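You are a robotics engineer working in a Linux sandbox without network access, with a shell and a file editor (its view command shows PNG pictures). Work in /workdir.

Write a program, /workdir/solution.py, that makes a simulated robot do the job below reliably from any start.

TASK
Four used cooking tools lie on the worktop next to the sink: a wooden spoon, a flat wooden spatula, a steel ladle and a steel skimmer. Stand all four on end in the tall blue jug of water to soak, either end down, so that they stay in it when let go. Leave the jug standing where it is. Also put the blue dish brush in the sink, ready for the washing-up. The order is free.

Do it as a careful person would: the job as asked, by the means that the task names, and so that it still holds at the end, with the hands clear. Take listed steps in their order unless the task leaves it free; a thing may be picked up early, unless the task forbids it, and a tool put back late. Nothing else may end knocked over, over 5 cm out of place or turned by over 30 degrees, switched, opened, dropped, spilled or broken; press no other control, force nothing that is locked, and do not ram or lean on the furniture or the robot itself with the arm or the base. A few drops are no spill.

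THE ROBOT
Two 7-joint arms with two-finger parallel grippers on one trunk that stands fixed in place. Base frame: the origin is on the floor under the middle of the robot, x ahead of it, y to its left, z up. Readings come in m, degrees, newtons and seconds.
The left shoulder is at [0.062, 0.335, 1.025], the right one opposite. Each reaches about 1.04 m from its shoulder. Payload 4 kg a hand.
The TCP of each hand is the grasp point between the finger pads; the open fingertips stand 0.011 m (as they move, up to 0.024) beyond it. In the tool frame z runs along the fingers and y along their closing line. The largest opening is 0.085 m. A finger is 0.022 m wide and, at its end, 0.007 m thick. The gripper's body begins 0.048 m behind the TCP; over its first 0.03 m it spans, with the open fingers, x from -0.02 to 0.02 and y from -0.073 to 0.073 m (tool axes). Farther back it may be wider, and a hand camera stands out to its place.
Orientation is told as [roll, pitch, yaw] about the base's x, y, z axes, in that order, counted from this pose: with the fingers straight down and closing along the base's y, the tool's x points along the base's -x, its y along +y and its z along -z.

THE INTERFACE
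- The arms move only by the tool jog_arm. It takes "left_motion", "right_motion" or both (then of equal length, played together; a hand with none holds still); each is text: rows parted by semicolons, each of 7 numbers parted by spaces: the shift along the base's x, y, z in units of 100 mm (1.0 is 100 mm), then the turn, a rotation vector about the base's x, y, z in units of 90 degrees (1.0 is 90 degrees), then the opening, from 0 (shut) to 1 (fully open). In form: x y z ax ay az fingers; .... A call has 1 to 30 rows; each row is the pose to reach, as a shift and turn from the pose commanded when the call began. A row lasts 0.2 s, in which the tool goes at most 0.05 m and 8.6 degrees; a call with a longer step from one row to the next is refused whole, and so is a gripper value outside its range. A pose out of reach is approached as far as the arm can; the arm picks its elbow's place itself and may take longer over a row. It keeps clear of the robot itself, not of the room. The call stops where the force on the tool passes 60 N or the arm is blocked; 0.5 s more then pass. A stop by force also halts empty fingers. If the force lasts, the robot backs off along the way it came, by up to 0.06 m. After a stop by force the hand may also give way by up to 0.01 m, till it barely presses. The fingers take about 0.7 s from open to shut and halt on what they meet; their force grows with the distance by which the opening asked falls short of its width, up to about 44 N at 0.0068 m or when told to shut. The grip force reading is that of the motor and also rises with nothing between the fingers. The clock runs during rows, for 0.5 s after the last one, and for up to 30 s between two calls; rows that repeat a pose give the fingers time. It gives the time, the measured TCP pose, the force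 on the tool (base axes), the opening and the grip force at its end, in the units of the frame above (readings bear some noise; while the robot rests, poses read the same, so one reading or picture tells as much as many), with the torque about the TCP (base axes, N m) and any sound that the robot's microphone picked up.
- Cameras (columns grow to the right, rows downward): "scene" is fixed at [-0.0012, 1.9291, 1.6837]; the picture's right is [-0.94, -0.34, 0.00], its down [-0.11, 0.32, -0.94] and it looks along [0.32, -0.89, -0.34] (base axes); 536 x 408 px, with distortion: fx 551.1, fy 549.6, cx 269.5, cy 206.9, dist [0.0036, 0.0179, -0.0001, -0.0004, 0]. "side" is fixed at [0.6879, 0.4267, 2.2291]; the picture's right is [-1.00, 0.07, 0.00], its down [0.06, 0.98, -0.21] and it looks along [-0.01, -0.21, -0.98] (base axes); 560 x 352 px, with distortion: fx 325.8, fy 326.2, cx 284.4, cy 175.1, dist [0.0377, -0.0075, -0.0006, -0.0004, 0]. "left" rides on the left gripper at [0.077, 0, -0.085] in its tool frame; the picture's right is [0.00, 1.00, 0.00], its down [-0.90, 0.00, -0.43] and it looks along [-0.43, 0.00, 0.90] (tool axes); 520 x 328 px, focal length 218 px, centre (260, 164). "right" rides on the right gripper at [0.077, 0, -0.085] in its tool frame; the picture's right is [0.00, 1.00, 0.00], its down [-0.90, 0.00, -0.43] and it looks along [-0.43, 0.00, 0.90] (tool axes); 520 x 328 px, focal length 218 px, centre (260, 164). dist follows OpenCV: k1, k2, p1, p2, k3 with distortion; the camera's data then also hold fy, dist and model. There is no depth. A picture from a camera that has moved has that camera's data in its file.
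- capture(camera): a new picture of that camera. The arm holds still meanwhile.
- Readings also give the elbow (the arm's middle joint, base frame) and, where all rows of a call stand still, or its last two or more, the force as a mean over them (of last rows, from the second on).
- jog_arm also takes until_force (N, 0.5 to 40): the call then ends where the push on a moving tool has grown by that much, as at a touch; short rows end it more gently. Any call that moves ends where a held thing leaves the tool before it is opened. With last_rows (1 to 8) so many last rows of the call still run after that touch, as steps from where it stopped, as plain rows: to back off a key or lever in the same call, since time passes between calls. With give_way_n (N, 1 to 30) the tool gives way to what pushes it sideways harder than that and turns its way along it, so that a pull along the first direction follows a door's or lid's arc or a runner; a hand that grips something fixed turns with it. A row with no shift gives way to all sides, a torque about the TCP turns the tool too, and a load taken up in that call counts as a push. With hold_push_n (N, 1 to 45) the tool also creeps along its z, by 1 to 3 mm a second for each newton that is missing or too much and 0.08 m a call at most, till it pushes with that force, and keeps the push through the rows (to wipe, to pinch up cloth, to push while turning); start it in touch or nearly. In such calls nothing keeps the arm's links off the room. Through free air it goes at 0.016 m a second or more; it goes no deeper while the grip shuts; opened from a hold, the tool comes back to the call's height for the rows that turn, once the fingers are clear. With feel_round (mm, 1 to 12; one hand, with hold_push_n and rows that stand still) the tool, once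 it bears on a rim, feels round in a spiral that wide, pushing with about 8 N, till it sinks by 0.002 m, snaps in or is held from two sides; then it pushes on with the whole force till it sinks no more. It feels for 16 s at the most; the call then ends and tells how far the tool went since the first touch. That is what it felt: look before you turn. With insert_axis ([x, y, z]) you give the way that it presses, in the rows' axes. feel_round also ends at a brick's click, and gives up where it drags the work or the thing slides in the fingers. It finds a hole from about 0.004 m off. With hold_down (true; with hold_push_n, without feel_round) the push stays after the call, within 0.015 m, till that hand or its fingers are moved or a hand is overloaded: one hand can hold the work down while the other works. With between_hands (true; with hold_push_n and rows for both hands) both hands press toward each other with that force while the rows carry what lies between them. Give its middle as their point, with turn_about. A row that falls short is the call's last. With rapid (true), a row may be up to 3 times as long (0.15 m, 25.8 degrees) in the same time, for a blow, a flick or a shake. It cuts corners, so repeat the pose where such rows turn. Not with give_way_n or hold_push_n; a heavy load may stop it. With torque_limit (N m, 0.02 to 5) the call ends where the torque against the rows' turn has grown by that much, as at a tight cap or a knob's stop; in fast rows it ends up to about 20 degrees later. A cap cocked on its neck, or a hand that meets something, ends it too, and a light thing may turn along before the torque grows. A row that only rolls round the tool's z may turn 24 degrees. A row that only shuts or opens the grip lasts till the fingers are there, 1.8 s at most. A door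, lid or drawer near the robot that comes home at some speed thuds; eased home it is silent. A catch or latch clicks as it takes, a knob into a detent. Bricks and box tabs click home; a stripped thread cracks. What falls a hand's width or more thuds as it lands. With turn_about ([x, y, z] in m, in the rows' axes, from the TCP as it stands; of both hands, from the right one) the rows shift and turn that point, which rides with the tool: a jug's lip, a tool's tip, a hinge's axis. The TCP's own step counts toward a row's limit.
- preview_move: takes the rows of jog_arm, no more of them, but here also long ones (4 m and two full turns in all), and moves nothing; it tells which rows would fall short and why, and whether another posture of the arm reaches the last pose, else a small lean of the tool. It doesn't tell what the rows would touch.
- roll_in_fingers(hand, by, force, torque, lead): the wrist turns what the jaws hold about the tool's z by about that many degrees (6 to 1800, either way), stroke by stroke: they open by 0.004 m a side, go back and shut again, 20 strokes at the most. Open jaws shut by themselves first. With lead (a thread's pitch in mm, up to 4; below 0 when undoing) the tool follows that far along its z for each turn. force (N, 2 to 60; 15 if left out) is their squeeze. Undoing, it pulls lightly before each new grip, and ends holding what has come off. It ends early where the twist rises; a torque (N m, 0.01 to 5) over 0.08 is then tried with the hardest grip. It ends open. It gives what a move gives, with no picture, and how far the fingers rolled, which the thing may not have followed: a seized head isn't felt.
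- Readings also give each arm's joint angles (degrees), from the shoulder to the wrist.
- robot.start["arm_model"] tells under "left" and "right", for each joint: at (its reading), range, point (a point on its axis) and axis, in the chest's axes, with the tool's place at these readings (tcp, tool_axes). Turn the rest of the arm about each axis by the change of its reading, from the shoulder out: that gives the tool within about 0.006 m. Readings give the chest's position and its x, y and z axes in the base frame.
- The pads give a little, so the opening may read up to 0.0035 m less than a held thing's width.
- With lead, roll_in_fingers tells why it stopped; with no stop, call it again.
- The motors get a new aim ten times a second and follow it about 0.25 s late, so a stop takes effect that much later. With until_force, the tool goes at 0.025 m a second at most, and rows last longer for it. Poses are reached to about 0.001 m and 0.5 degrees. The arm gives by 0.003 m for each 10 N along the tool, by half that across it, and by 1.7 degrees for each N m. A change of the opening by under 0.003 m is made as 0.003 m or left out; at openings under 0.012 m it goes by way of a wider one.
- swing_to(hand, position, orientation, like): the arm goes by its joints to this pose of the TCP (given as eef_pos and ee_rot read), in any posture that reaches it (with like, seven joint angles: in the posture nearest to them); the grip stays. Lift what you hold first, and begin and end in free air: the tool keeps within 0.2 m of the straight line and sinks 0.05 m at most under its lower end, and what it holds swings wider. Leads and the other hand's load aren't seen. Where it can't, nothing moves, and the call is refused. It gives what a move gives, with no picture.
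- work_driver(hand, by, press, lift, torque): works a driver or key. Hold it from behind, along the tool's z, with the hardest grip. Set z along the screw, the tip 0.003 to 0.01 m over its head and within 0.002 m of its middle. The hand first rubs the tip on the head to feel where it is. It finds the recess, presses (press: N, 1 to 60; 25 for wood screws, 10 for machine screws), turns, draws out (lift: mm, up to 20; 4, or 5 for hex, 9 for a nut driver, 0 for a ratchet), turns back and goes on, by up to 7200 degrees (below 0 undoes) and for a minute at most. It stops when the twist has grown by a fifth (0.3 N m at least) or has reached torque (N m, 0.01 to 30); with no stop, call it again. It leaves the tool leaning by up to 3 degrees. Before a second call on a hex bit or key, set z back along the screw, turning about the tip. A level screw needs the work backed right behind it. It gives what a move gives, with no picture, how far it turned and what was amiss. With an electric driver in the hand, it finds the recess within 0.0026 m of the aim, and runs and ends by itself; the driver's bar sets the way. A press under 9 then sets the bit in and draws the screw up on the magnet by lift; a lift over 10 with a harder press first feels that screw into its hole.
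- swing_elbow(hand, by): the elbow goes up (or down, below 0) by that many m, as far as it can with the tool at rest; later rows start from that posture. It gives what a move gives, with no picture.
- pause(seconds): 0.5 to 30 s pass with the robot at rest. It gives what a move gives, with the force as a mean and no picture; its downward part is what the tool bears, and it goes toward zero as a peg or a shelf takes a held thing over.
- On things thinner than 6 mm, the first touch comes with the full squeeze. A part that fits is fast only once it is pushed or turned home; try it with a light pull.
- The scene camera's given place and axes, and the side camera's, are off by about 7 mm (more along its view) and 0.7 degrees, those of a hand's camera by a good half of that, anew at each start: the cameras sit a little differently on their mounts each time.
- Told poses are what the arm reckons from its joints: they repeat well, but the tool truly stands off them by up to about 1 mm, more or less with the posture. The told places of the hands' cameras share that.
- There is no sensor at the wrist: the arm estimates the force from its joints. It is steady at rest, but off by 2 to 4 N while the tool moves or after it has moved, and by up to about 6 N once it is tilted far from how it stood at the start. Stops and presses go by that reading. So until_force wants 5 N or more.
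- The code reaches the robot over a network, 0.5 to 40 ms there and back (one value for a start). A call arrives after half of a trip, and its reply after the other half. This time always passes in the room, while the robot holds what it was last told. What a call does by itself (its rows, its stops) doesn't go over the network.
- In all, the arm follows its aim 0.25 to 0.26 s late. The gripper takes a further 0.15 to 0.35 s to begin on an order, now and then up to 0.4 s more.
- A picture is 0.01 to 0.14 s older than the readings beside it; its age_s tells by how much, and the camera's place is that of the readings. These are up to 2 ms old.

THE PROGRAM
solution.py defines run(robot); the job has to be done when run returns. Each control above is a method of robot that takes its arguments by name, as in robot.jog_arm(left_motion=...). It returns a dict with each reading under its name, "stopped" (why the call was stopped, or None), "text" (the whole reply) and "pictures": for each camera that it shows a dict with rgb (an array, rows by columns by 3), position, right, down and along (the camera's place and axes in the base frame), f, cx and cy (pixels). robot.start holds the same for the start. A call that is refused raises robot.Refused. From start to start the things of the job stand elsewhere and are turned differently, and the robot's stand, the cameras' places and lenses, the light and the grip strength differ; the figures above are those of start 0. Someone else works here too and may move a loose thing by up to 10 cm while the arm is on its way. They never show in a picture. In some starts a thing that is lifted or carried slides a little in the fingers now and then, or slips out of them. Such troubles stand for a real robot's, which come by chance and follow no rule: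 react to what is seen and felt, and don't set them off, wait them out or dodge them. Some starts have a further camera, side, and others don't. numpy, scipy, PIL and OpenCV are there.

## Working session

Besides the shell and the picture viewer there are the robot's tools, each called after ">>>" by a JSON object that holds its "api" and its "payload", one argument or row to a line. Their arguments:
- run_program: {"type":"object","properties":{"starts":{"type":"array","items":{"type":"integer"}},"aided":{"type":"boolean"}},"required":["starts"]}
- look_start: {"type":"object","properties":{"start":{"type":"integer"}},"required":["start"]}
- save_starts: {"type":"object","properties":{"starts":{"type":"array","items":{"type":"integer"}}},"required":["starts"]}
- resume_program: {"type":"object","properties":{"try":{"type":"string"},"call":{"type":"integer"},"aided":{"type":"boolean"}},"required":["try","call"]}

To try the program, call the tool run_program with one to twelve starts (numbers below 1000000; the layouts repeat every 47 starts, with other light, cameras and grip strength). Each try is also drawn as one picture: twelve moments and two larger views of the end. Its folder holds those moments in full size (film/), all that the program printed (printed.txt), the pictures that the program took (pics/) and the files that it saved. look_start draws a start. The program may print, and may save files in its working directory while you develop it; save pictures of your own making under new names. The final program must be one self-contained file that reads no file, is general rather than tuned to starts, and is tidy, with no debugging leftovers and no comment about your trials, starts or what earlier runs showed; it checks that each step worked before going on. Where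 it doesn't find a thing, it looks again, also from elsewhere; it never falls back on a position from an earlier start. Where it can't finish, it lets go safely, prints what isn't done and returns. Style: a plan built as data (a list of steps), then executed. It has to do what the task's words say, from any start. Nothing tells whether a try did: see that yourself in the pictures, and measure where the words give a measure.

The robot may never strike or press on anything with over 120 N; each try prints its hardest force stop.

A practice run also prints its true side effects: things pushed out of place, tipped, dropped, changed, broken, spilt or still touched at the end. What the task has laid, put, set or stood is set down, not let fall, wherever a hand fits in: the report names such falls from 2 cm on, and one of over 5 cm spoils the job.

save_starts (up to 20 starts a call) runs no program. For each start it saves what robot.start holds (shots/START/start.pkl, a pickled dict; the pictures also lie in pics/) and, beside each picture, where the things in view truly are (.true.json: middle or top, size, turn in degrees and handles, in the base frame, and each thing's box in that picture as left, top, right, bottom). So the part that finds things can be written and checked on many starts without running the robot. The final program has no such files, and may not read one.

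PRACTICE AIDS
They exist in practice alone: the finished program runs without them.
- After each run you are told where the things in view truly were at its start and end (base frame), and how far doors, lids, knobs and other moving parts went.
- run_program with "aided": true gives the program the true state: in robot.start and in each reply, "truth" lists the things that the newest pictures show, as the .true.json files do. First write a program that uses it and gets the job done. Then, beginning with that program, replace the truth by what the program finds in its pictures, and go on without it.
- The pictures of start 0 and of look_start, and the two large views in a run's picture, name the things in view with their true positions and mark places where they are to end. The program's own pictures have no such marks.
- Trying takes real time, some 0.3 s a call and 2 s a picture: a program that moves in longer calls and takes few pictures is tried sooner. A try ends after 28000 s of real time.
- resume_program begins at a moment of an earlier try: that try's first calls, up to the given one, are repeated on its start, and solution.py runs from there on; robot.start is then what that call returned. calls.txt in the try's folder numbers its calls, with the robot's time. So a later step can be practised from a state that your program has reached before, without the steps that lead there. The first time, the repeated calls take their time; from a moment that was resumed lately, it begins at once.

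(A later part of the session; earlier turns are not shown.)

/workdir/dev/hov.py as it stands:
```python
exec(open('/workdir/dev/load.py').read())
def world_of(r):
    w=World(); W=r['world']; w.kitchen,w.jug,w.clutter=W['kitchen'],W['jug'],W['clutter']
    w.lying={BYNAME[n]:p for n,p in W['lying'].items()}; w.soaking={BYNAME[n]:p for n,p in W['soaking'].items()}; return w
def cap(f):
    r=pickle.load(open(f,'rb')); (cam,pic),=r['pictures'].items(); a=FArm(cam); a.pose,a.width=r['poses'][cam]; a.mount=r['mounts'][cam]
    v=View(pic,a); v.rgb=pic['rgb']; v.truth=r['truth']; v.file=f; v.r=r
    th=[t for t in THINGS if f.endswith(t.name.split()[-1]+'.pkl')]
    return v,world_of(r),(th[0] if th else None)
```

```bash
cd /workdir; cat src/h_job.py
```

```text
# ---------------------------------------------------------------- doing the job

THINGS = (BRUSH, SPATULA, SPOON, LADLE, SKIMMER)
ATTEMPTS = 12
TOUCH = 6.0      # the push, in newtons, that counts as a touch
EMPTY = 0.004    # fingers that shut farther than this hold nothing
OUTLOOKS = (((-5, 30), 62), ((-35, 60), 62), ((-20, 15, 45), 75))    # rounds of looks at the room: turns and tilt
# Views that cover the worktop, in the kitchen's frame: x and y of the spot, yaw and tilt of the hand, distance.
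SCAN = ((-0.1, -0.42, 60, 15, 0.32), (0, -0.6, 0, 15, 0.38), (-0.12, -0.8, -60, 15, 0.32), (0.14, -0.66, 0, 45, 0.42))
SCAN_TWISTS = (0, 35, -35)


class Eyes:
    """Takes pictures with the hands' cameras and keeps the world up to date with them."""

    def __init__(self, robot, world, arms):
        self.robot, self.world = robot, world
        self.album = {arm: [] for arm in arms}
        self.matches = {arm: [] for arm in arms}

    def picture(self, arm):
        return View(self.robot.capture(camera=arm.side)["pictures"][arm.side], arm)

    def learn(self, view):
        """Use the first views of the worktop to calibrate their camera."""
        album, matches = self.album[view.arm], self.matches[view.arm]
        if len(album) < 9:
            spots = carry(self.world.kitchen, level_grid((11, 13), 0.05).reshape(-1, 3) + [0, -0.65, WORKTOP])
            matches += [(earlier, view, speck_pairs(earlier, view, spots)) for earlier in album]
            album.append(view)
            calibrate(view.arm, matches)

    def update_jug(self, views, afresh=False):
        pose = find_jug(views, self.world, None if afresh else self.world.jug)
        if pose is not None:
            shift = 0 if self.world.jug is None else (pose - self.world.jug)[:3, 3]
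            self.world.soaking = {tool: shifted(place, shift) for tool, place in self.world.soaking.items()}
            self.world.jug = pose
        return pose is not None

    def update_lying(self, views, thing, **options):
        pose = find_lying(views, thing, self.world, **options)
        if pose is not None:
            self.world.lying[thing] = pose
        return pose is not None

    def update_neighbours(self, views, but):
        """Follow the other things that lie in full view."""
        for thing, pose in list(self.world.lying.items()):
            if thing != but and clearness(views, thing, pose, 0.8) > 0:
                if not self.update_lying(views, thing, search=False):
                    self.update_lying(views, thing)

    def update_soaking(self, views, tool):
        """Tells whether this tool shows in the jug, and follows the others there."""
        world = self.world
        alike = [other for other in world.soaking if other.material == tool.material]
        all_round = leaning(world.jug, np.outer(range(0, 360, 90), [1, 0, 1]))
        guesses = [world.soaking[tool]] if tool in world.soaking else all_round
        poses = [pose for guess in guesses if (pose := find_soaking(views, tool, world, guess, alike)) is not None]
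        if poses:
            world.soaking[tool] = poses[0]
        for other, guess in world.soaking.items():
            pose = None if other is tool else find_soaking(views, other, world, guess, world.soaking)
            world.soaking[other] = guess if pose is None else pose
        return bool(poses)

    def update_hold(self, view, grasp):
        hold = find_hold(view, grasp)
        if hold is not None:
            grasp.hold = hold


class Job:
    """The steps of the plan. Each raises Trouble where it cannot show that it has worked."""

    def __init__(self, robot):
        self.robot = robot
        self.arms = [Arm(robot, side) for side in ("left", "right")]
        self.world = World()
        self.planner = Planner(self.world, self.arms)
        self.eyes = Eyes(robot, self.world, self.arms)
        self.busy = None      # the arm that is out over the worktop
        self.grasp = None     # what it holds
        self.trail = []       # the poses by which it has carried that
        self.handled = set()
        self.doubted = []     # places that a last look has not borne out

    # -- moving

    def load(self, arm):
        holds = self.grasp is not None and self.grasp.arm is arm
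        return carry_balls(self.grasp.hold, self.grasp.thing.balls) if holds else NOTHING

    def check(self, arm, stopped=None):
        if len(self.load(arm)) and arm.width < EMPTY:
            raise Trouble("the %s slipped out of the fingers" % self.grasp.thing.name)
        if stopped:
            raise Trouble("the %s arm was stopped" % arm.side)

    def glide(self, arm, poses, **options):
        stopped = arm.glide(poses, **options)
        self.check(arm, stopped or np.linalg.norm((arm.pose - poses[-1])[:3, 3]) > 0.01)

    def feel(self, arm, poses, step):
        """Go through the poses until the hand meets something; tells whether it did."""
        stopped = arm.glide(poses, step=step, until_force=TOUCH)
        self.check(arm)
        return stopped is not None

    def lower(self, arm, poses, slack):
        """Go down through the poses, twice going on after a stop; tells whether the last is reached within a slack."""
        for _ in range(3):
            self.feel(arm, [pose for pose in poses[:-1] if pose[2, 3] < arm.pose[2, 3]] + [poses[-1]], 0.005)
            if arm.pose[2, 3] < poses[-1][2, 3] + slack:
                return True
        return False

    def follow(self, arm, route, goal):
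        """Swing along a route to the goal pose; False if the arm has taken another posture on the way."""
        stops = [stop for a, b in zip([arm.joints, *route], route) for stop in arm.stages(a, b)]
        for joints, pose in zip(stops, [*arm.forward(np.array(stops))[1][:-1], goal]):
            try:
                stopped = arm.swing(pose, joints)
            except self.robot.Refused:
                _, way = arm.forward(np.linspace(arm.joints, joints, 6)[1:-1])
                stopped = arm.glide([*way, pose], step=0.02, step_degrees=4.0)
            self.check(arm, stopped)
            if np.abs(arm.joints - joints).max() > 25 and pose is not goal:
                return False
        return np.linalg.norm((arm.pose - goal)[:3, 3]) < 0.01

    def travel(self, arm, poses):
        """Go to the first of the poses, in a posture that suits the others."""
        for _ in range(4):
            postures = self.planner.postures(arm, poses)
            route = None if postures is None else self.planner.route(arm, postures[0], self.load(arm))
            if route is None:
                break
            if self.follow(arm, route, poses[0]):
                return
        raise Trouble("the %s arm finds no clear way" % arm.side)

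    def convey(self, arm, poses):
        """Carry through the poses in one gentle move, or else by swings from one to the next."""
        if arm.can_glide(poses):
            self.check(arm, arm.glide(poses, step=0.02, step_degrees=5.0))
        else:
            for k in range(len(poses) - 1):
                self.travel(arm, poses[k:])
        if np.linalg.norm((arm.pose - poses[-1])[:3]) > 0.05:
            self.travel(arm, poses[-1:])

    def outlook(self, arm, outward=30, tilt=62):
        """A pose high in front of the shoulder, turned outward by so many degrees, that overlooks the room."""
        yaw = outward * np.sign(arm.shoulder[1])
        return frame(arm.shoulder * [1, 1, 0] + 0.38 * heading(yaw) + 1.33 * UP, facing(yaw, tilt))

    def engage(self, arm):
        """Let one arm work, or none, with the other out of its way."""
        if self.busy not in (None, arm):
            self.travel(self.busy, [self.outlook(self.busy)])
        self.busy = arm

    def withdraw(self, arm):
        """Draw the empty hand out into free air."""
        poses = [lifted(arm, arm.pose, 0.06), back_off(arm.pose, 0.06), back_off(arm.pose, 0.1)]
        if self.planner.hand_gap([arm.pose], arm.width) < 0.03:
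            gaps = [self.planner.hand_gap(between(arm.pose, pose, 0.03, 90), arm.width) for pose in poses]
            arm.glide([poses[np.argmax(gaps)]], step=0.012)

    # -- looking

    def look_at(self, arm, target, distance, axes):
        """A list with one view of the target; empty where the arm cannot get one."""
        self.engage(arm)
        if arm.opening < 0.085:
            self.withdraw(arm)
            arm.set_fingers(0.085)
        pose = self.planner.vantage(arm, target, distance, axes)
        try:
            if pose is None:
                return []
            self.travel(arm, [pose])
        except Trouble:
            return []
        return [self.eyes.picture(arm)]

    def scan(self, twist=0):
        """Views that cover the worktop."""
        arm = self.planner.nearest_arm(self.world.spot(0.1, -0.68) if self.world.jug is None else self.world.jug[:3, 3])
        ahead = bearing(self.world.kitchen[:3, 0]) + twist
        views = [view for x, y, yaw, tilt, distance in SCAN
                 for view in self.look_at(arm, self.world.spot(x, y), distance, facing(ahead + yaw, tilt))]
        if not views:
            raise Trouble("the worktop cannot be looked over")
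        for view in views:
            self.eyes.learn(view)
        return views

    def look_into_jug(self, aside=0):
        jug = self.world.jug[:3, 3]
        arm = self.planner.nearest_arm(jug)
        return self.look_at(arm, jug + 0.21 * UP, 0.3, facing(bearing(jug - arm.shoulder) + aside, 78))

    def look_into_sink(self, aside):
        sink = self.world.spot(-0.02, 0, SINK_FLOOR)
        arm = self.planner.nearest_arm(sink)
        return self.look_at(arm, sink, 0.42, facing(bearing(sink - arm.shoulder) + aside, 40))

    def survey(self):
        """Find the sink, the worktop, the jug and all that lies about."""
        world, views = self.world, []
        for turns, tilt in OUTLOOKS:
            for arm, outward in itertools.product(self.arms, turns):
                self.travel(arm, [self.outlook(arm, outward, tilt)])
                views.append(self.eyes.picture(arm))
            world.kitchen = find_kitchen(views)
            if world.kitchen is not None and self.eyes.update_jug(views):
                break
        if world.kitchen is None:
            raise Trouble("the sink is not to be seen")
        for view in views:
            self.eyes.learn(view)
        for twist in SCAN_TWISTS:
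            near = self.scan(twist)
            views += near
            world.kitchen = fit_level(views, KITCHEN, world.kitchen, (0.006, 0.006), 0.5)[0]
            if self.eyes.update_jug(views, afresh=True):
                break
        if world.jug is None:
            raise Trouble("the jug is not to be seen")
        world.clutter = find_sponge(views, world)
        for thing in THINGS:
            self.eyes.update_lying(near, thing)

    def search(self, thing):
        """Look everywhere for a thing that is not where it was expected; tells whether it is at its goal."""
        world = self.world
        world.lying.pop(thing, None)
        for twist in SCAN_TWISTS:
            views = self.scan(twist)
            self.eyes.update_jug(views)
            self.eyes.update_neighbours(views, thing)
            if self.eyes.update_lying(views, thing):
                return False
            if thing in world.soaking:
                return True
        if self.shows_at_goal(thing):
            return True
        raise NoWay("the %s is not to be seen" % thing.name)

    def shows_at_goal(self, thing):
        """Look, from several sides if need be, whether the brush lies in the sink or a tool stands in the jug."""
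        look = self.look_into_sink if thing is BRUSH else self.look_into_jug
        for views in filter(None, map(look, (0, 30, -30))):
            if lies_in_sink(views, thing, self.world) if thing is BRUSH else self.eyes.update_soaking(views, thing):
                return True
        return False

    def look_closely(self, grasp):
        """Tells whether the thing lies in plain view at or near the place of the grasp."""
        thing = grasp.thing
        middle = carry(self.world.lying[thing], thing.spine(0.58 * thing.length))
        views = self.look_at(grasp.arm, middle, 0.25, grasp.pose[:3, :3])
        if not views:
            return False
        self.eyes.learn(views[0])
        found = self.eyes.update_lying(views, thing)
        self.eyes.update_neighbours(views, thing)
        return found

    def confirm(self, arm, pose, test, *arguments):
        """Test a last view before the fingers shut or open. A place that has been found anew is not doubted twice."""
        place = pose[:3, 3]
        if any(np.linalg.norm(place - other) < 0.008 for other in self.doubted):
            return True
        if test(self.eyes.picture(arm), *arguments):
            return True
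        self.doubted.append(place)
        return False

    # -- picking up and putting down

    def take(self, grasp):
        arm, thing, world = grasp.arm, grasp.thing, self.world
        approach = [lifted(arm, grasp.pose, height) for height in (LIFT + 0.005, 0.025, 0.004)]
        arm.set_fingers(grasp.opening)
        self.travel(arm, [*approach, *grasp.onward])
        if not self.confirm(arm, grasp.pose, still_lies, thing, world, grasp.way[0]):
            raise Trouble("the %s is not where it was" % thing.name)
        if not self.lower(arm, approach[1:], 0.006):
            raise Trouble("something is in the way of the fingers")
        if grasp.floor_gap < 0.003:
            self.feel(arm, [shifted(grasp.pose, -0.008 * UP)], 0.0012)
        else:
            self.feel(arm, [grasp.pose], 0.002)
        arm.set_fingers(0.0)
        if not 0.0066 < arm.width < 1.3 * thing.handle_width:
            arm.set_fingers(grasp.opening)
            raise Trouble("the fingers missed the %s" % thing.name)
        grasp.hold = np.linalg.inv(arm.pose) @ grasp.pose @ grasp.hold
        grasp.hold[1, 3] -= carry(grasp.hold, thing.spine(grasp.way[0]))[1]
        grasp.pose = arm.pose
        self.grasp, self.trail = grasp, []
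        self.handled.add(thing)
        del world.lying[thing]
        self.glide(arm, [lifted(arm, arm.pose, 0.025), lifted(arm, arm.pose, LIFT)], step=0.01)

    def let_go(self, opening):
        arm, self.grasp = self.grasp.arm, None
        arm.set_fingers(opening)

    def set_down(self, poses):
        """Lower what is held through the poses until it rests, let go and go back up."""
        grasp, arm = self.grasp, self.grasp.arm
        self.travel(arm, poses)
        if not self.lower(arm, [*poses[1:-1], shifted(poses[-1], 0.012 * UP)], 0.018):
            self.glide(arm, [poses[0]], step=0.012)
            raise Trouble("something is in the way of the %s" % grasp.thing.name)
        self.feel(arm, [shifted(poses[-1], -0.032 * UP)], 0.0015)
        self.glide(arm, [shifted(arm.pose, 0.0015 * UP)])
        place = arm.pose @ grasp.hold
        self.let_go(min(grasp.opening, 0.05))
        self.glide(arm, poses[-2::-1], step=0.012)
        return place

    def lay(self, pose):
        """Lay what is held on the worktop, at this TCP pose."""
        thing, arm = self.grasp.thing, self.grasp.arm
        place = self.set_down([lifted(arm, pose, LIFT), lifted(arm, pose, 0.025), pose])
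        self.world.lying[thing] = levelled(thing, place)

    def put_in_sink(self):
        poses = self.planner.sink_placement(self.grasp.arm, self.grasp.hold)
        if poses is None:
            raise Trouble("there is no room in the sink")
        self.set_down(poses)

    def stand_in_jug(self):
        grasp, arm, tool = self.grasp, self.grasp.arm, self.grasp.thing
        self.trail = [arm.pose, *grasp.onward]
        self.convey(arm, grasp.onward)
        view = self.eyes.picture(arm)
        self.eyes.update_hold(view, grasp)
        self.eyes.update_jug([view.without(carry_balls(arm.pose, self.load(arm)))])
        blocked = []
        for _ in range(4):
            poses = self.planner.insertion(arm, tool, grasp.hold, blocked)
            if poses is None:
                break
            places = poses @ grasp.hold
            if self.insert(places):
                return
            blocked.append(bearing(places[-1, :3, 0]))
        raise Trouble("the %s does not go into the jug" % tool.name)

    def insert(self, places):
        """Take the held tool through these places into the jug and let go; False if it is back out for lack of room."""
        grasp, arm = self.grasp, self.grasp.arm
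        poses = places @ np.linalg.inv(grasp.hold)
        way = self.planner.way_up(arm, poses[0], self.load(arm))
        if way is not None:
            self.convey(arm, way)
        if way is None or not arm.can_glide(poses):
            self.travel(arm, poses)
        self.eyes.update_hold(self.eyes.picture(arm), grasp)
        near, entry, inside, bottom, leant = places @ np.linalg.inv(grasp.hold)
        self.glide(arm, [near, entry], step=0.012)
        if not self.lower(arm, [inside, shifted(bottom, 0.012 * UP)], 0.013):
            self.glide(arm, [inside, entry, near] if arm.pose[2, 3] < inside[2, 3] else [entry, near], step=0.008)
            return False
        if not self.confirm(arm, self.world.jug, jug_is_below, self.world):
            self.glide(arm, [inside, entry, near], step=0.008)
            raise Trouble("the jug is not where it was")
        self.feel(arm, [shifted(bottom, -0.012 * UP)], 0.0012)
        height = arm.pose[2, 3] - bottom[2, 3]
        self.world.soaking[grasp.thing] = places[-1]
        self.feel(arm, [shifted(pose, (height + 0.002) * UP) for pose in (bottom, leant)], 0.004)
        self.let_go(0.032)
        self.glide(arm, [back_off(arm.pose, 0.05), back_off(arm.pose, 0.11)], step=0.01)
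        return True

    def recover(self):
        """After trouble: lay down what is still held, and get the hand clear."""
        arm = self.busy
        if self.grasp is not None and arm.width > EMPTY:
            try:
                if self.trail and arm.pose[2, 0] > 0.5:
                    self.travel(arm, self.trail[::-1])
                    self.convey(arm, self.trail[-2::-1])
                self.lay(self.grasp.pose)
            except (Trouble, self.robot.Refused):
                if self.grasp is not None and arm.width > EMPTY:
                    arm.glide([shifted(arm.pose, -0.4 * UP)], step=0.005, until_force=TOUCH)
        if self.grasp is not None:
            self.let_go(0.04)
        if arm is not None:
            self.withdraw(arm)

    # -- the steps

    def advance(self, thing, righting):
        """One move that takes a thing to its goal, a handier place or its right side; True if seen at its goal."""
        world = self.world
        lost = thing not in world.lying
        if lost and self.search(thing):
            return True
        if thing not in self.handled and world.is_pinned(thing):
            raise NoWay("another tool lies on the %s" % thing.name)
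        if thing is not BRUSH and not any(self.eyes.update_jug(look()) for look in (self.look_into_jug, self.scan)):
            raise Trouble("the jug is not to be seen")
        grasp, _ = self.planner.next_move(thing, False)
        if not self.look_closely(grasp) and (thing in world.soaking or not lost):
            del world.lying[thing]
            return thing in world.soaking
        world.soaking.pop(thing, None)
        grasp, spot = self.planner.next_move(thing, righting)
        self.engage(grasp.arm)
        self.take(grasp)
        if spot is not None:
            self.lay(spot @ np.linalg.inv(grasp.hold))
            return False
        if thing is BRUSH:
            self.put_in_sink()
        else:
            self.stand_in_jug()
        return self.shows_at_goal(thing)

    def bring(self, thing):
        """Take a thing to its goal, trying anew after a miss or a slip. The last attempts take it as it lies."""
        if self.world.jug is None:
            raise Trouble("the worktop has not been made out")
        last = Trouble("the %s is not seen at its goal" % thing.name)
        for attempt in range(ATTEMPTS):
            try:
                if self.advance(thing, righting=attempt < ATTEMPTS - 4):
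                    return
            except NoWay:
                raise
            except (Trouble, self.robot.Refused) as trouble:
                last = trouble
                self.recover()
        raise Trouble(str(last))

    def rest(self):
        self.recover()
        self.engage(None)


PLAN = [
    ("look over the worktop", Job.survey, ()),
    ("put the dish brush in the sink", Job.bring, (BRUSH,)),
    ("stand the wooden spatula in the jug", Job.bring, (SPATULA,)),
    ("stand the ladle in the jug", Job.bring, (LADLE,)),
    ("stand the skimmer in the jug", Job.bring, (SKIMMER,)),
    ("stand the wooden spoon in the jug", Job.bring, (SPOON,)),
    ("take the hands clear", Job.rest, ()),
]


def run(robot):
    """Work through the plan. A step for which there is no way yet waits until a later one has made room."""
    job, waiting, undone = Job(robot), list(PLAN), {}
    while PLAN[-1] in waiting:
        for step in waiting:
            words, action, arguments = step
            try:
                action(job, *arguments)
                undone.pop(words, None)
            except (Trouble, robot.Refused) as trouble:
                undone[words] = trouble
                if isinstance(trouble, NoWay):
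                    continue
            waiting.remove(step)
            break
    for words, trouble in undone.items():
        print("Not done: %s (%s)." % (words, trouble))
```

```bash
cd /workdir; cat dev/wrap.py; sed -n 1,330p runs/049_start41/calls.txt | awk '{printf "%s | ", $0} END{print ""}' | cut -c1-7000; ls dev; cat dev/kit.py
```

```text
# ======== development wrapper: logging only ========
import pickle, time, sys, traceback
np.set_printoptions(precision=3,suppress=True,linewidth=200)
BYNAME = {t.name: t for t in THINGS}
def true_pose(t):
    n=t['name']
    if n=='sink bowl inside': return frame([*t['top'][:2],0],turn(UP,t['yaw']+90))
    if n=='enamel jug': return frame([*t['centre'][:2],t['foot_top_z'][0]],turn(UP,t['yaw']))@frame([-0.025,0,0])
    if n=='dish brush': return frame([*t['centre'][:2],t['centre'][2]-0.02],turn(UP,t['yaw']))@frame([-0.125,0,0])
    th=BYNAME[n]
    return frame(t['centre'],turn(UP,t['yaw']+90)@turn(EY,-(t['tilt']-90)))@frame([-th.length/2,0,0])
class Spy:
    def __init__(s,r):
        s.r=r; s.start=r.start; s.Refused=r.Refused; s.T={t['name']:t for t in r.start.get('truth',[])}; s.n=0; s.calls=0; s.t=0; s.job=None; s.lines=open('log.txt','w'); s.raw=open('raw.txt','w')
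    def __getattr__(s,name):
        f=getattr(s.r,name)
        def call(**k):
            s.calls+=1
            try: rep=f(**k)
            except s.r.Refused as e:
                log('   REFUSED',name,str(e)[:150],k.get('like') and np.round(k['like']),s.job.busy and s.job.busy.joints); raise
            s.t=rep.get('t',s.t); s.last=rep
            sd=k.get('hand') or k.get('camera') or ('left' if 'left_motion' in k else 'right')
            if name in('jog_arm','swing_to'): print(s.calls,name[:5],sd[0],'n%d'%(k.get(sd+'_motion','').count(';')+1),k.get('until_force',''),rep[sd+'_eef_pos'],'F',rep[sd+'_wrist_force'],'w',rep[sd+'_gripper_width'],rep[sd+'_grasp_force'],np.round(rep[sd+'_joint angles']).astype(int),'|',rep['text'].split('\n')[0][:330],file=s.raw,flush=True)
            if rep.get('stopped') and 'until_force' not in k: log('   stop',name,rep['stopped'][:90])
            if name=='capture':
                s.n+=1; old=dict(s.T); s.T.update({t['name']:t for t in rep.get('truth') or []}); j=s.job
                for n,t in s.T.items():
                    th=BYNAME.get(n)
                    if n in old and 'centre' in t and not(j.grasp and j.grasp.thing is th) and th not in j.world.soaking and np.linalg.norm(np.subtract(t['centre'],old[n]['centre']))>0.004 and (th is None or th in j.world.lying):
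                        log('   (truth: %s'%n,old[n]['centre'],'->',t['centre'],t.get('yaw'),t.get('tilt'),')')
                fr=[f.name for f in traceback.extract_stack() if f.name in TAGS]; tag=TAGS[fr[-1]] if fr else 'pic'
                if s.thing is not None: tag+='_'+s.thing.name.split()[-1]
                w=j.world
                pickle.dump(dict(pictures=rep['pictures'],truth=s.T,tag=tag,poses={a.side:(a.pose,a.width) for a in j.arms},joints={a.side:a.joints for a in j.arms},mounts={a.side:a.mount for a in j.arms},
                    world=dict(kitchen=w.kitchen,jug=w.jug,clutter=w.clutter,lying={t.name:p for t,p in w.lying.items()},soaking={t.name:p for t,p in w.soaking.items()}),hold=j.grasp and j.grasp.hold),open('cap_%03d_%s.pkl'%(s.n,tag),'wb'))
            return rep
        return call
TAGS=dict(survey='far',scan='near',look_into_jug='check',look_into_sink='sink',look_closely='look',confirm='hover',stand_in_jug='stand',insert='via')
def log(*a): print('%4d %5.0f p%-3d'%(SPY.calls,SPY.t,SPY.n),*a,file=SPY.lines,flush=True)
def spy(owner,name,after=None,before=None):
    f=getattr(owner,name) if owner is not None else globals()[name]
    def g(*a,**k):
        if before: before(*a,**k)
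        t0=time.process_time()
        try: r=f(*a,**k)
        except Trouble as e:
            if name in('advance','survey','rest','lay'): log('TROUBLE in',name,e)
            raise
        if after:
            try: after(r,time.process_time()-t0,*a,**k)
            except Exception: log('logerr',name,traceback.format_exc()[-300:])
        return r
    if owner is None: globals()[name]=g
    else: setattr(owner,name,g)
def off(pose,th,mid=None):
    if pose is None: return 'None'
    if th.name not in SPY.T: return carry(pose,th.length/2*EX)
    t=SPY.T[th.name]; c=np.array([th.length/2,0,0.02 if th is BRUSH else 0])
    return '%s yaw%.0f tilt%d'%(np.round(1000*pose[:3,:3].T@(t['centre']-carry(pose,c))),(t['yaw']+(0 if th is BRUSH else 90)-bearing(pose[:3,0])+90)%180-90,t['tilt'])
def short(th): return th.name.split()[-1]
def a_lying(r,dt,views,thing,world,search=True):
    if thing is SPY.thing or SPY.thing is None or search: log('  lying',short(thing),'search' if search else '',off(r,thing),'' if r is None else 'c%.2f'%clearness([v.without(world.cover(thing)) for v in views],thing,r),'%.1fs'%dt)
spy(None,'find_lying',a_lying)
spy(None,'still_lies',lambda r,dt,v,t,w,s: log('  still',r,off(w.lying[t],t)))
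def perr(P,n,pt=np.zeros(3)):
    if P is None or n not in SPY.T: return P if P is None else P[:2,3]
    d=np.linalg.inv(true_pose(SPY.T[n]))@P; return np.round(np.r_[(carry(d,pt)-pt)[:2]*1000,bearing(d[:3,0])],1)
spy(None,'find_kitchen',lambda r,dt,v: log('  kitchen',perr(r,'sink bowl inside',np.array([0,-0.6,0])),'%.1fs'%dt))
spy(None,'find_jug',lambda r,dt,v,w,k: log('  jug',perr(r,'enamel jug'),'' if r is None else 'c%.2f'%clearness(v,JUG,r,0.6,1.0,2)))
spy(None,'lies_in_sink',lambda r,dt,v,t,w: log('  in sink',r))
spy(None,'jug_is_below',lambda r,dt,v,w: log('  below',r))
spy(None,'find_soaking',lambda r,dt,v,t,w,p,h: log('  soaking',short(t),off(r,t),'' if r is None else 'az%.0f'%bearing(r[:3,0])))
spy(None,'find_hold',lambda r,dt,v,g: log('  hold',off(g.arm.pose@g.hold,g.thing),'->',off(None if r is None else g.arm.pose@r,g.thing)))
spy(Planner,'next_move',lambda r,dt,s,th,rt: log('  move',short(th),r[0].arm.side,np.round(r[0].way,2),'' if r[1] is None else 'relay to %s heel %.0f->%.0f'%(s.world.local(r[1][:3,3]),heeling(s.world.lying[th]),np.degrees(np.arctan2(r[1][2,1],r[1][2,2]))),'%.1fs'%dt))
def a_ins(r,dt,s,arm,tool,hold,blocked=(),quick=False):
    if not quick: log('  insertion',None if r is None else 'az%.0f lean%.0f risk%.1f'%(bearing((r[-1]@hold)[:3,0]),np.degrees(np.arccos((r[-1]@hold)[2,0])),s.insertion_risk(tool,hold,r)),'%.1fs'%dt)
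spy(Planner,'insertion',a_ins)
spy(Planner,'route',lambda r,dt,s,arm,goal,load: (r is None or len(r)>1) and log('  route',r and len(r),arm.joints.round(),goal.round(),len(load)>0,'%.1fs'%dt))
spy(Planner,'way_up',lambda r,dt,*a: r is None and log('  no way up'))
spy(Job,'feel',lambda r,dt,s,arm,poses,step: r and log('  felt',np.round(1000*(arm.pose-poses[-1])[:3,3]),SPY.last[arm.side+'_wrist_force']))
spy(Job,'take',lambda r,dt,s,g: log('  taken w',g.arm.width,SPY.last[g.arm.side+'_grasp_force']))
spy(Job,'insert',lambda r,dt,s,p: log('  inserted',r,s.busy.joints.round()))
spy(Job,'advance',lambda r,dt,s,th,**k: log('advance',short(th),r),lambda s,th,**k: setattr(SPY,'thing',th))
spy(Job,'search',None,lambda s,th: log('SEARCH',short(th)))
spy(Job,'lay')
spy(Arm,'can_glide',lambda r,dt,s,p: r or log('  cannot glide',SPY.last['text'][:200],s.joints.round()))
_init=Job.__init__
def init(s,robot): _init(s,robot); robot.job=s
Job.__init__=init
_run=run
def run(robot):
    global SPY
    SPY=Spy(robot); SPY.thing=None; t0=time.process_time()
    _run(SPY)
    log('END cpu %.0fs'%(time.process_time()-t0))
    L=open('log.txt').read().splitlines(); print('calls',SPY.calls,'pics',SPY.n,'t',SPY.t,'troubles:',dict(__import__('collections').Counter(l.split('TROUBLE in ')[1].replace('advance ','').replace('the ','').replace('wooden ','')[:34] for l in L if 'TROUBLE' in l)))
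1 4.2 s swing_to | 2 8.3 s swing_to | 3 8.3 s capture | 4 10.0 s swing_to | 5 10.0 s capture | 6 11.4 s swing_to | 7 15.9 s swing_to | 8 20.4 s swing_to | 9 20.4 s capture | 10 22.1 s swing_to | 11 22.1 s capture | 12 27.4 s swing_to | 13 27.4 s capture | 14 30.6 s swing_to | 15 30.6 s capture | 16 33.9 s swing_to | 17 33.9 s capture | 18 37.2 s swing_to | 19 37.2 s capture | 20 54.0 s swing_to | 21 58.6 s swing_to | 22 58.6 s capture | 23 61.7 s jog_arm | 24 63.1 s swing_to | 25 63.1 s capture | 26 65.8 s jog_arm | 27 66.8 s jog_arm | 28 68.5 s jog_arm | 29 70.2 s jog_arm | 30 72.4 s swing_to | 31 73.6 s swing_to | 32 80.1 s jog_arm | 33 83.2 s jog_arm | 34 86.5 s jog_arm | 35 87.2 s jog_arm | 36 88.7 s jog_arm | 37 93.2 s jog_arm | 38 94.9 s jog_arm | 39 98.0 s swing_to | 40 98.0 s capture | 41 100.9 s swing_to | 42 104.9 s swing_to | 43 104.9 s capture | 44 108.6 s swing_to | 45 111.9 s swing_to | 46 111.9 s capture | 47 115.6 s jog_arm | 48 117.4 s swing_to | 49 117.4 s capture | 50 120.1 s jog_arm | 51 122.7 s jog_arm | 52 124.4 s jog_arm | 53 126.1 s jog_arm | 54 126.1 s preview_move | 55 131.4 s jog_arm | 56 131.4 s capture | 57 131.9 s preview_move | 58 136.2 s jog_arm | 59 136.2 s preview_move | 60 136.2 s capture | 61 139.3 s jog_arm | 62 145.9 s jog_arm | 63 148.2 s jog_arm | 64 148.2 s capture | 65 152.7 s jog_arm | 66 156.2 s jog_arm | 67 158.2 s jog_arm | 68 161.1 s jog_arm | 69 163.0 s jog_arm | 70 165.2 s swing_to | 71 165.2 s capture | 72 166.0 s swing_to | 73 166.0 s capture | 74 170.8 s swing_to | 75 175.1 s swing_to | 76 175.1 s capture | 77 178.7 s jog_arm | 78 180.4 s swing_to | 79 180.5 s capture | 80 183.3 s jog_arm | 81 184.2 s jog_arm | 82 185.9 s jog_arm | 83 187.6 s jog_arm | 84 187.6 s preview_move | 85 193.0 s jog_arm | 86 193.0 s capture |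 87 193.7 s preview_move | 88 197.0 s jog_arm | 89 197.0 s preview_move | 90 197.0 s capture | 91 200.0 s jog_arm | 92 207.3 s jog_arm | 93 209.8 s jog_arm | 94 209.8 s capture | 95 214.5 s jog_arm | 96 217.7 s jog_arm | 97 219.2 s jog_arm | 98 222.2 s jog_arm | 99 224.1 s jog_arm | 100 226.4 s swing_to | 101 226.4 s capture | 102 227.4 s swing_to | 103 227.4 s capture | 104 231.5 s swing_to | 105 235.0 s swing_to | 106 235.1 s capture | 107 238.8 s jog_arm | 108 240.2 s swing_to | 109 240.2 s capture | 110 242.8 s jog_arm | 111 245.5 s jog_arm | 112 247.2 s jog_arm | 113 248.9 s jog_arm | 114 248.9 s preview_move | 115 250.3 s jog_arm | 116 252.1 s jog_arm | 117 254.0 s jog_arm | 118 257.4 s swing_to | 119 257.4 s capture | 120 262.1 s swing_to | 121 266.7 s swing_to | 122 266.7 s capture | 123 269.9 s swing_to | 124 269.9 s capture | 125 273.1 s swing_to | 126 273.1 s capture | 127 280.4 s swing_to | 128 280.4 s capture | 129 284.3 s swing_to | 130 287.8 s swing_to | 131 287.8 s capture | 132 291.1 s jog_arm | 133 292.4 s swing_to | 134 292.4 s capture | 135 295.0 s jog_arm | 136 297.5 s jog_arm | 137 299.2 s jog_arm | 138 300.9 s jog_arm | 139 300.9 s preview_move | 140 302.3 s jog_arm | 141 304.0 s jog_arm | 142 305.7 s jog_arm | 143 308.3 s swing_to | 144 308.3 s capture | 145 311.9 s swing_to | 146 311.9 s capture | 147 315.1 s swing_to | 148 315.2 s capture | 149 318.4 s swing_to | 150 318.4 s capture | 151 325.8 s swing_to | 152 325.8 s capture | 153 329.8 s swing_to | 154 333.3 s swing_to | 155 333.3 s capture | 156 336.6 s jog_arm | 157 337.9 s swing_to | 158 337.9 s capture | 159 340.5 s jog_arm | 160 343.2 s jog_arm | 161 344.9 s jog_arm | 162 346.7 s jog_arm | 163 346.7 s preview_move | 164 348.2 s jog_arm | 165 349.9 s jog_arm | 166 351.9 s jog_arm | 167 354.3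 s swing_to | 168 354.4 s capture | 169 357.9 s swing_to | 170 357.9 s capture | 171 361.1 s swing_to | 172 361.2 s capture | 173 364.4 s swing_to | 174 364.4 s capture | 175 371.6 s swing_to | 176 371.6 s capture | 177 376.3 s swing_to | 178 379.9 s swing_to | 179 379.9 s capture | 180 383.8 s jog_arm | 181 385.1 s swing_to | 182 385.1 s capture | 183 387.9 s jog_arm | 184 390.6 s jog_arm | 185 392.3 s jog_arm | 186 394.0 s jog_arm | 187 394.0 s preview_move | 188 399.8 s jog_arm | 189 399.8 s capture | 190 401.0 s preview_move | 191 404.5 s jog_arm | 192 404.5 s preview_move | 193 404.5 s capture | 194 407.8 s jog_arm | 195 414.3 s jog_arm | 196 417.4 s jog_arm | 197 417.4 s capture | 198 420.7 s jog_arm | 199 423.2 s jog_arm | 200 424.7 s jog_arm | 201 428.4 s jog_arm | 202 430.3 s jog_arm | 203 434.1 s swing_to | 204 434.1 s capture | 205 436.1 s swing_to | 206 436.1 s capture | 207 442.9 s swing_to | 208 446.3 s swing_to | 209 449.6 s swing_to | 210 449.6 s capture | 211 455.0 s jog_arm | 212 456.8 s swing_to | 213 456.8 s capture | 214 459.6 s jog_arm | 215 462.2 s jog_arm | 216 463.9 s jog_arm | 217 465.6 s jog_arm | 218 467.3 s swing_to | 219 469.2 s jog_arm | 220 472.2 s jog_arm | 221 472.9 s jog_arm | 222 474.4 s jog_arm | 223 475.7 s jog_arm | 224 481.2 s swing_to | 225 485.3 s swing_to | 226 485.3 s capture | 227 490.2 s swing_to | 228 494.0 s swing_to | 229 494.0 s capture | 230 497.0 s jog_arm | 231 498.3 s swing_to | 232 498.3 s capture | 233 500.8 s jog_arm | 234 503.8 s jog_arm | 235 505.5 s jog_arm | 236 507.9 s jog_arm | 237 507.9 s preview_move | 238 513.2 s jog_arm | 239 513.2 s capture | 240 514.6 s preview_move | 241 519.0 s jog_arm | 242 519.0 s preview_move | 243 519.0 s capture | 244 522.1 s jog_arm | 245 526.8 s jog_arm | 246 528.0 s jog_arm |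 247 529.2 s jog_arm | 248 535.3 s jog_arm | 249 536.2 s preview_move | 250 537.5 s jog_arm | 251 537.5 s preview_move | 252 537.5 s capture | 253 540.6 s jog_arm | 254 545.4 s jog_arm | 255 546.6 s jog_arm | 256 547.7 s jog_arm | 257 554.1 s jog_arm | 258 556.0 s preview_move | 259 558.1 s jog_arm | 260 558.1 s preview_move | 261 558.1 s capture | 262 561.1 s jog_arm | 263 564.8 s jog_arm | 264 567.1 s jog_arm | 265 568.4 s jog_arm | 266 574.6 s jog_arm | 267 576.4 s preview_move | 268 577.8 s jog_arm | 269 577.8 s preview_move | 270 577.8 s capture | 271 581.9 s jog_arm | 272 583.6 s swing_to | 273 587.4 s swing_to | 274 590.5 s swing_to | 275 590.5 s preview_move | 276 595.8 s jog_arm | 277 596.9 s swing_to | 278 599.0 s jog_arm | 279 602.0 s jog_arm | 280 602.7 s jog_arm | 281 604.2 s jog_arm | 282 605.5 s jog_arm | 283 607.4 s jog_arm | 284 610.8 s swing_to | 285 614.1 s swing_to | 286 614.1 s capture | 287 618.2 s swing_to | 288 621.9 s swing_to | 289 621.9 s capture | 290 625.0 s jog_arm | 291 627.0 s swing_to | 292 627.0 s capture | 293 629.8 s jog_arm | 294 632.4 s jog_arm | 295 634.3 s jog_arm | 296 636.8 s jog_arm | 297 636.8 s preview_move | 298 642.4 s jog_arm | 299 642.4 s capture | 300 643.7 s preview_move | 301 648.0 s jog_arm | 302 648.0 s preview_move | 303 648.0 s capture | 304 651.0 s jog_arm | 305 655.9 s jog_arm | 306 657.2 s jog_arm | 307 658.5 s jog_arm | 308 664.6 s jog_arm | 309 665.5 s preview_move | 310 666.8 s jog_arm | 311 666.8 s preview_move | 312 666.9 s capture | 313 670.6 s jog_arm | 314 675.2 s jog_arm | 315 676.5 s jog_arm | 316 677.
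aided_job.py
base.py
build.sh
caps.py
caps2.py
collect.py
ed.py
final_run049.py
hov.py
kdata.py
kit.py
load.py
mc.py
mont.py
plantest.py
probe_brush.py
probe_capsize.py
probe_far.py
probe_roll.py
probe_tilt.py
ptest.py
relaytest.py
tconv.py
truth.py
vis.py
wrap.py
exec(open('/workdir/dev/hov.py').read())
import os,re
def pic_views(run,n=8):
    arms={s:FArm(s) for s in ('left','right')}; out=[]
    for f in sorted(glob.glob(run+'/pics/*.json')):
        b=os.path.basename(f)
        if b.startswith('000') or 'true' in b or not re.search('left|right',b): continue
        p=json.load(open(f)); p['rgb']=cv2.imread(f[:-4]+'png')[...,::-1].copy(); v=View(p,arms['left' if 'left' in b else 'right']); v.rgb=p['rgb']; out.append(v)
        if len(out)==n: break
    return out
TRUE={31:(0.853,-0.231,-45),39:(0.09,0.995,45),30:(.817,.39,0),32:(.767,.49,0),33:(.767,.49,0),34:(.767,.44,0),35:(.767,.39,0),36:(.767,.49,0),37:(.817,.44,0),38:(.767,.49,0)}
def true_kitchen(s):
    s%=47
    if s in TRUE: x,y,a=TRUE[s]; return frame([x,y,0],turn(UP,a))
    return true_pose(truth_of(s)['sink bowl inside'])
```

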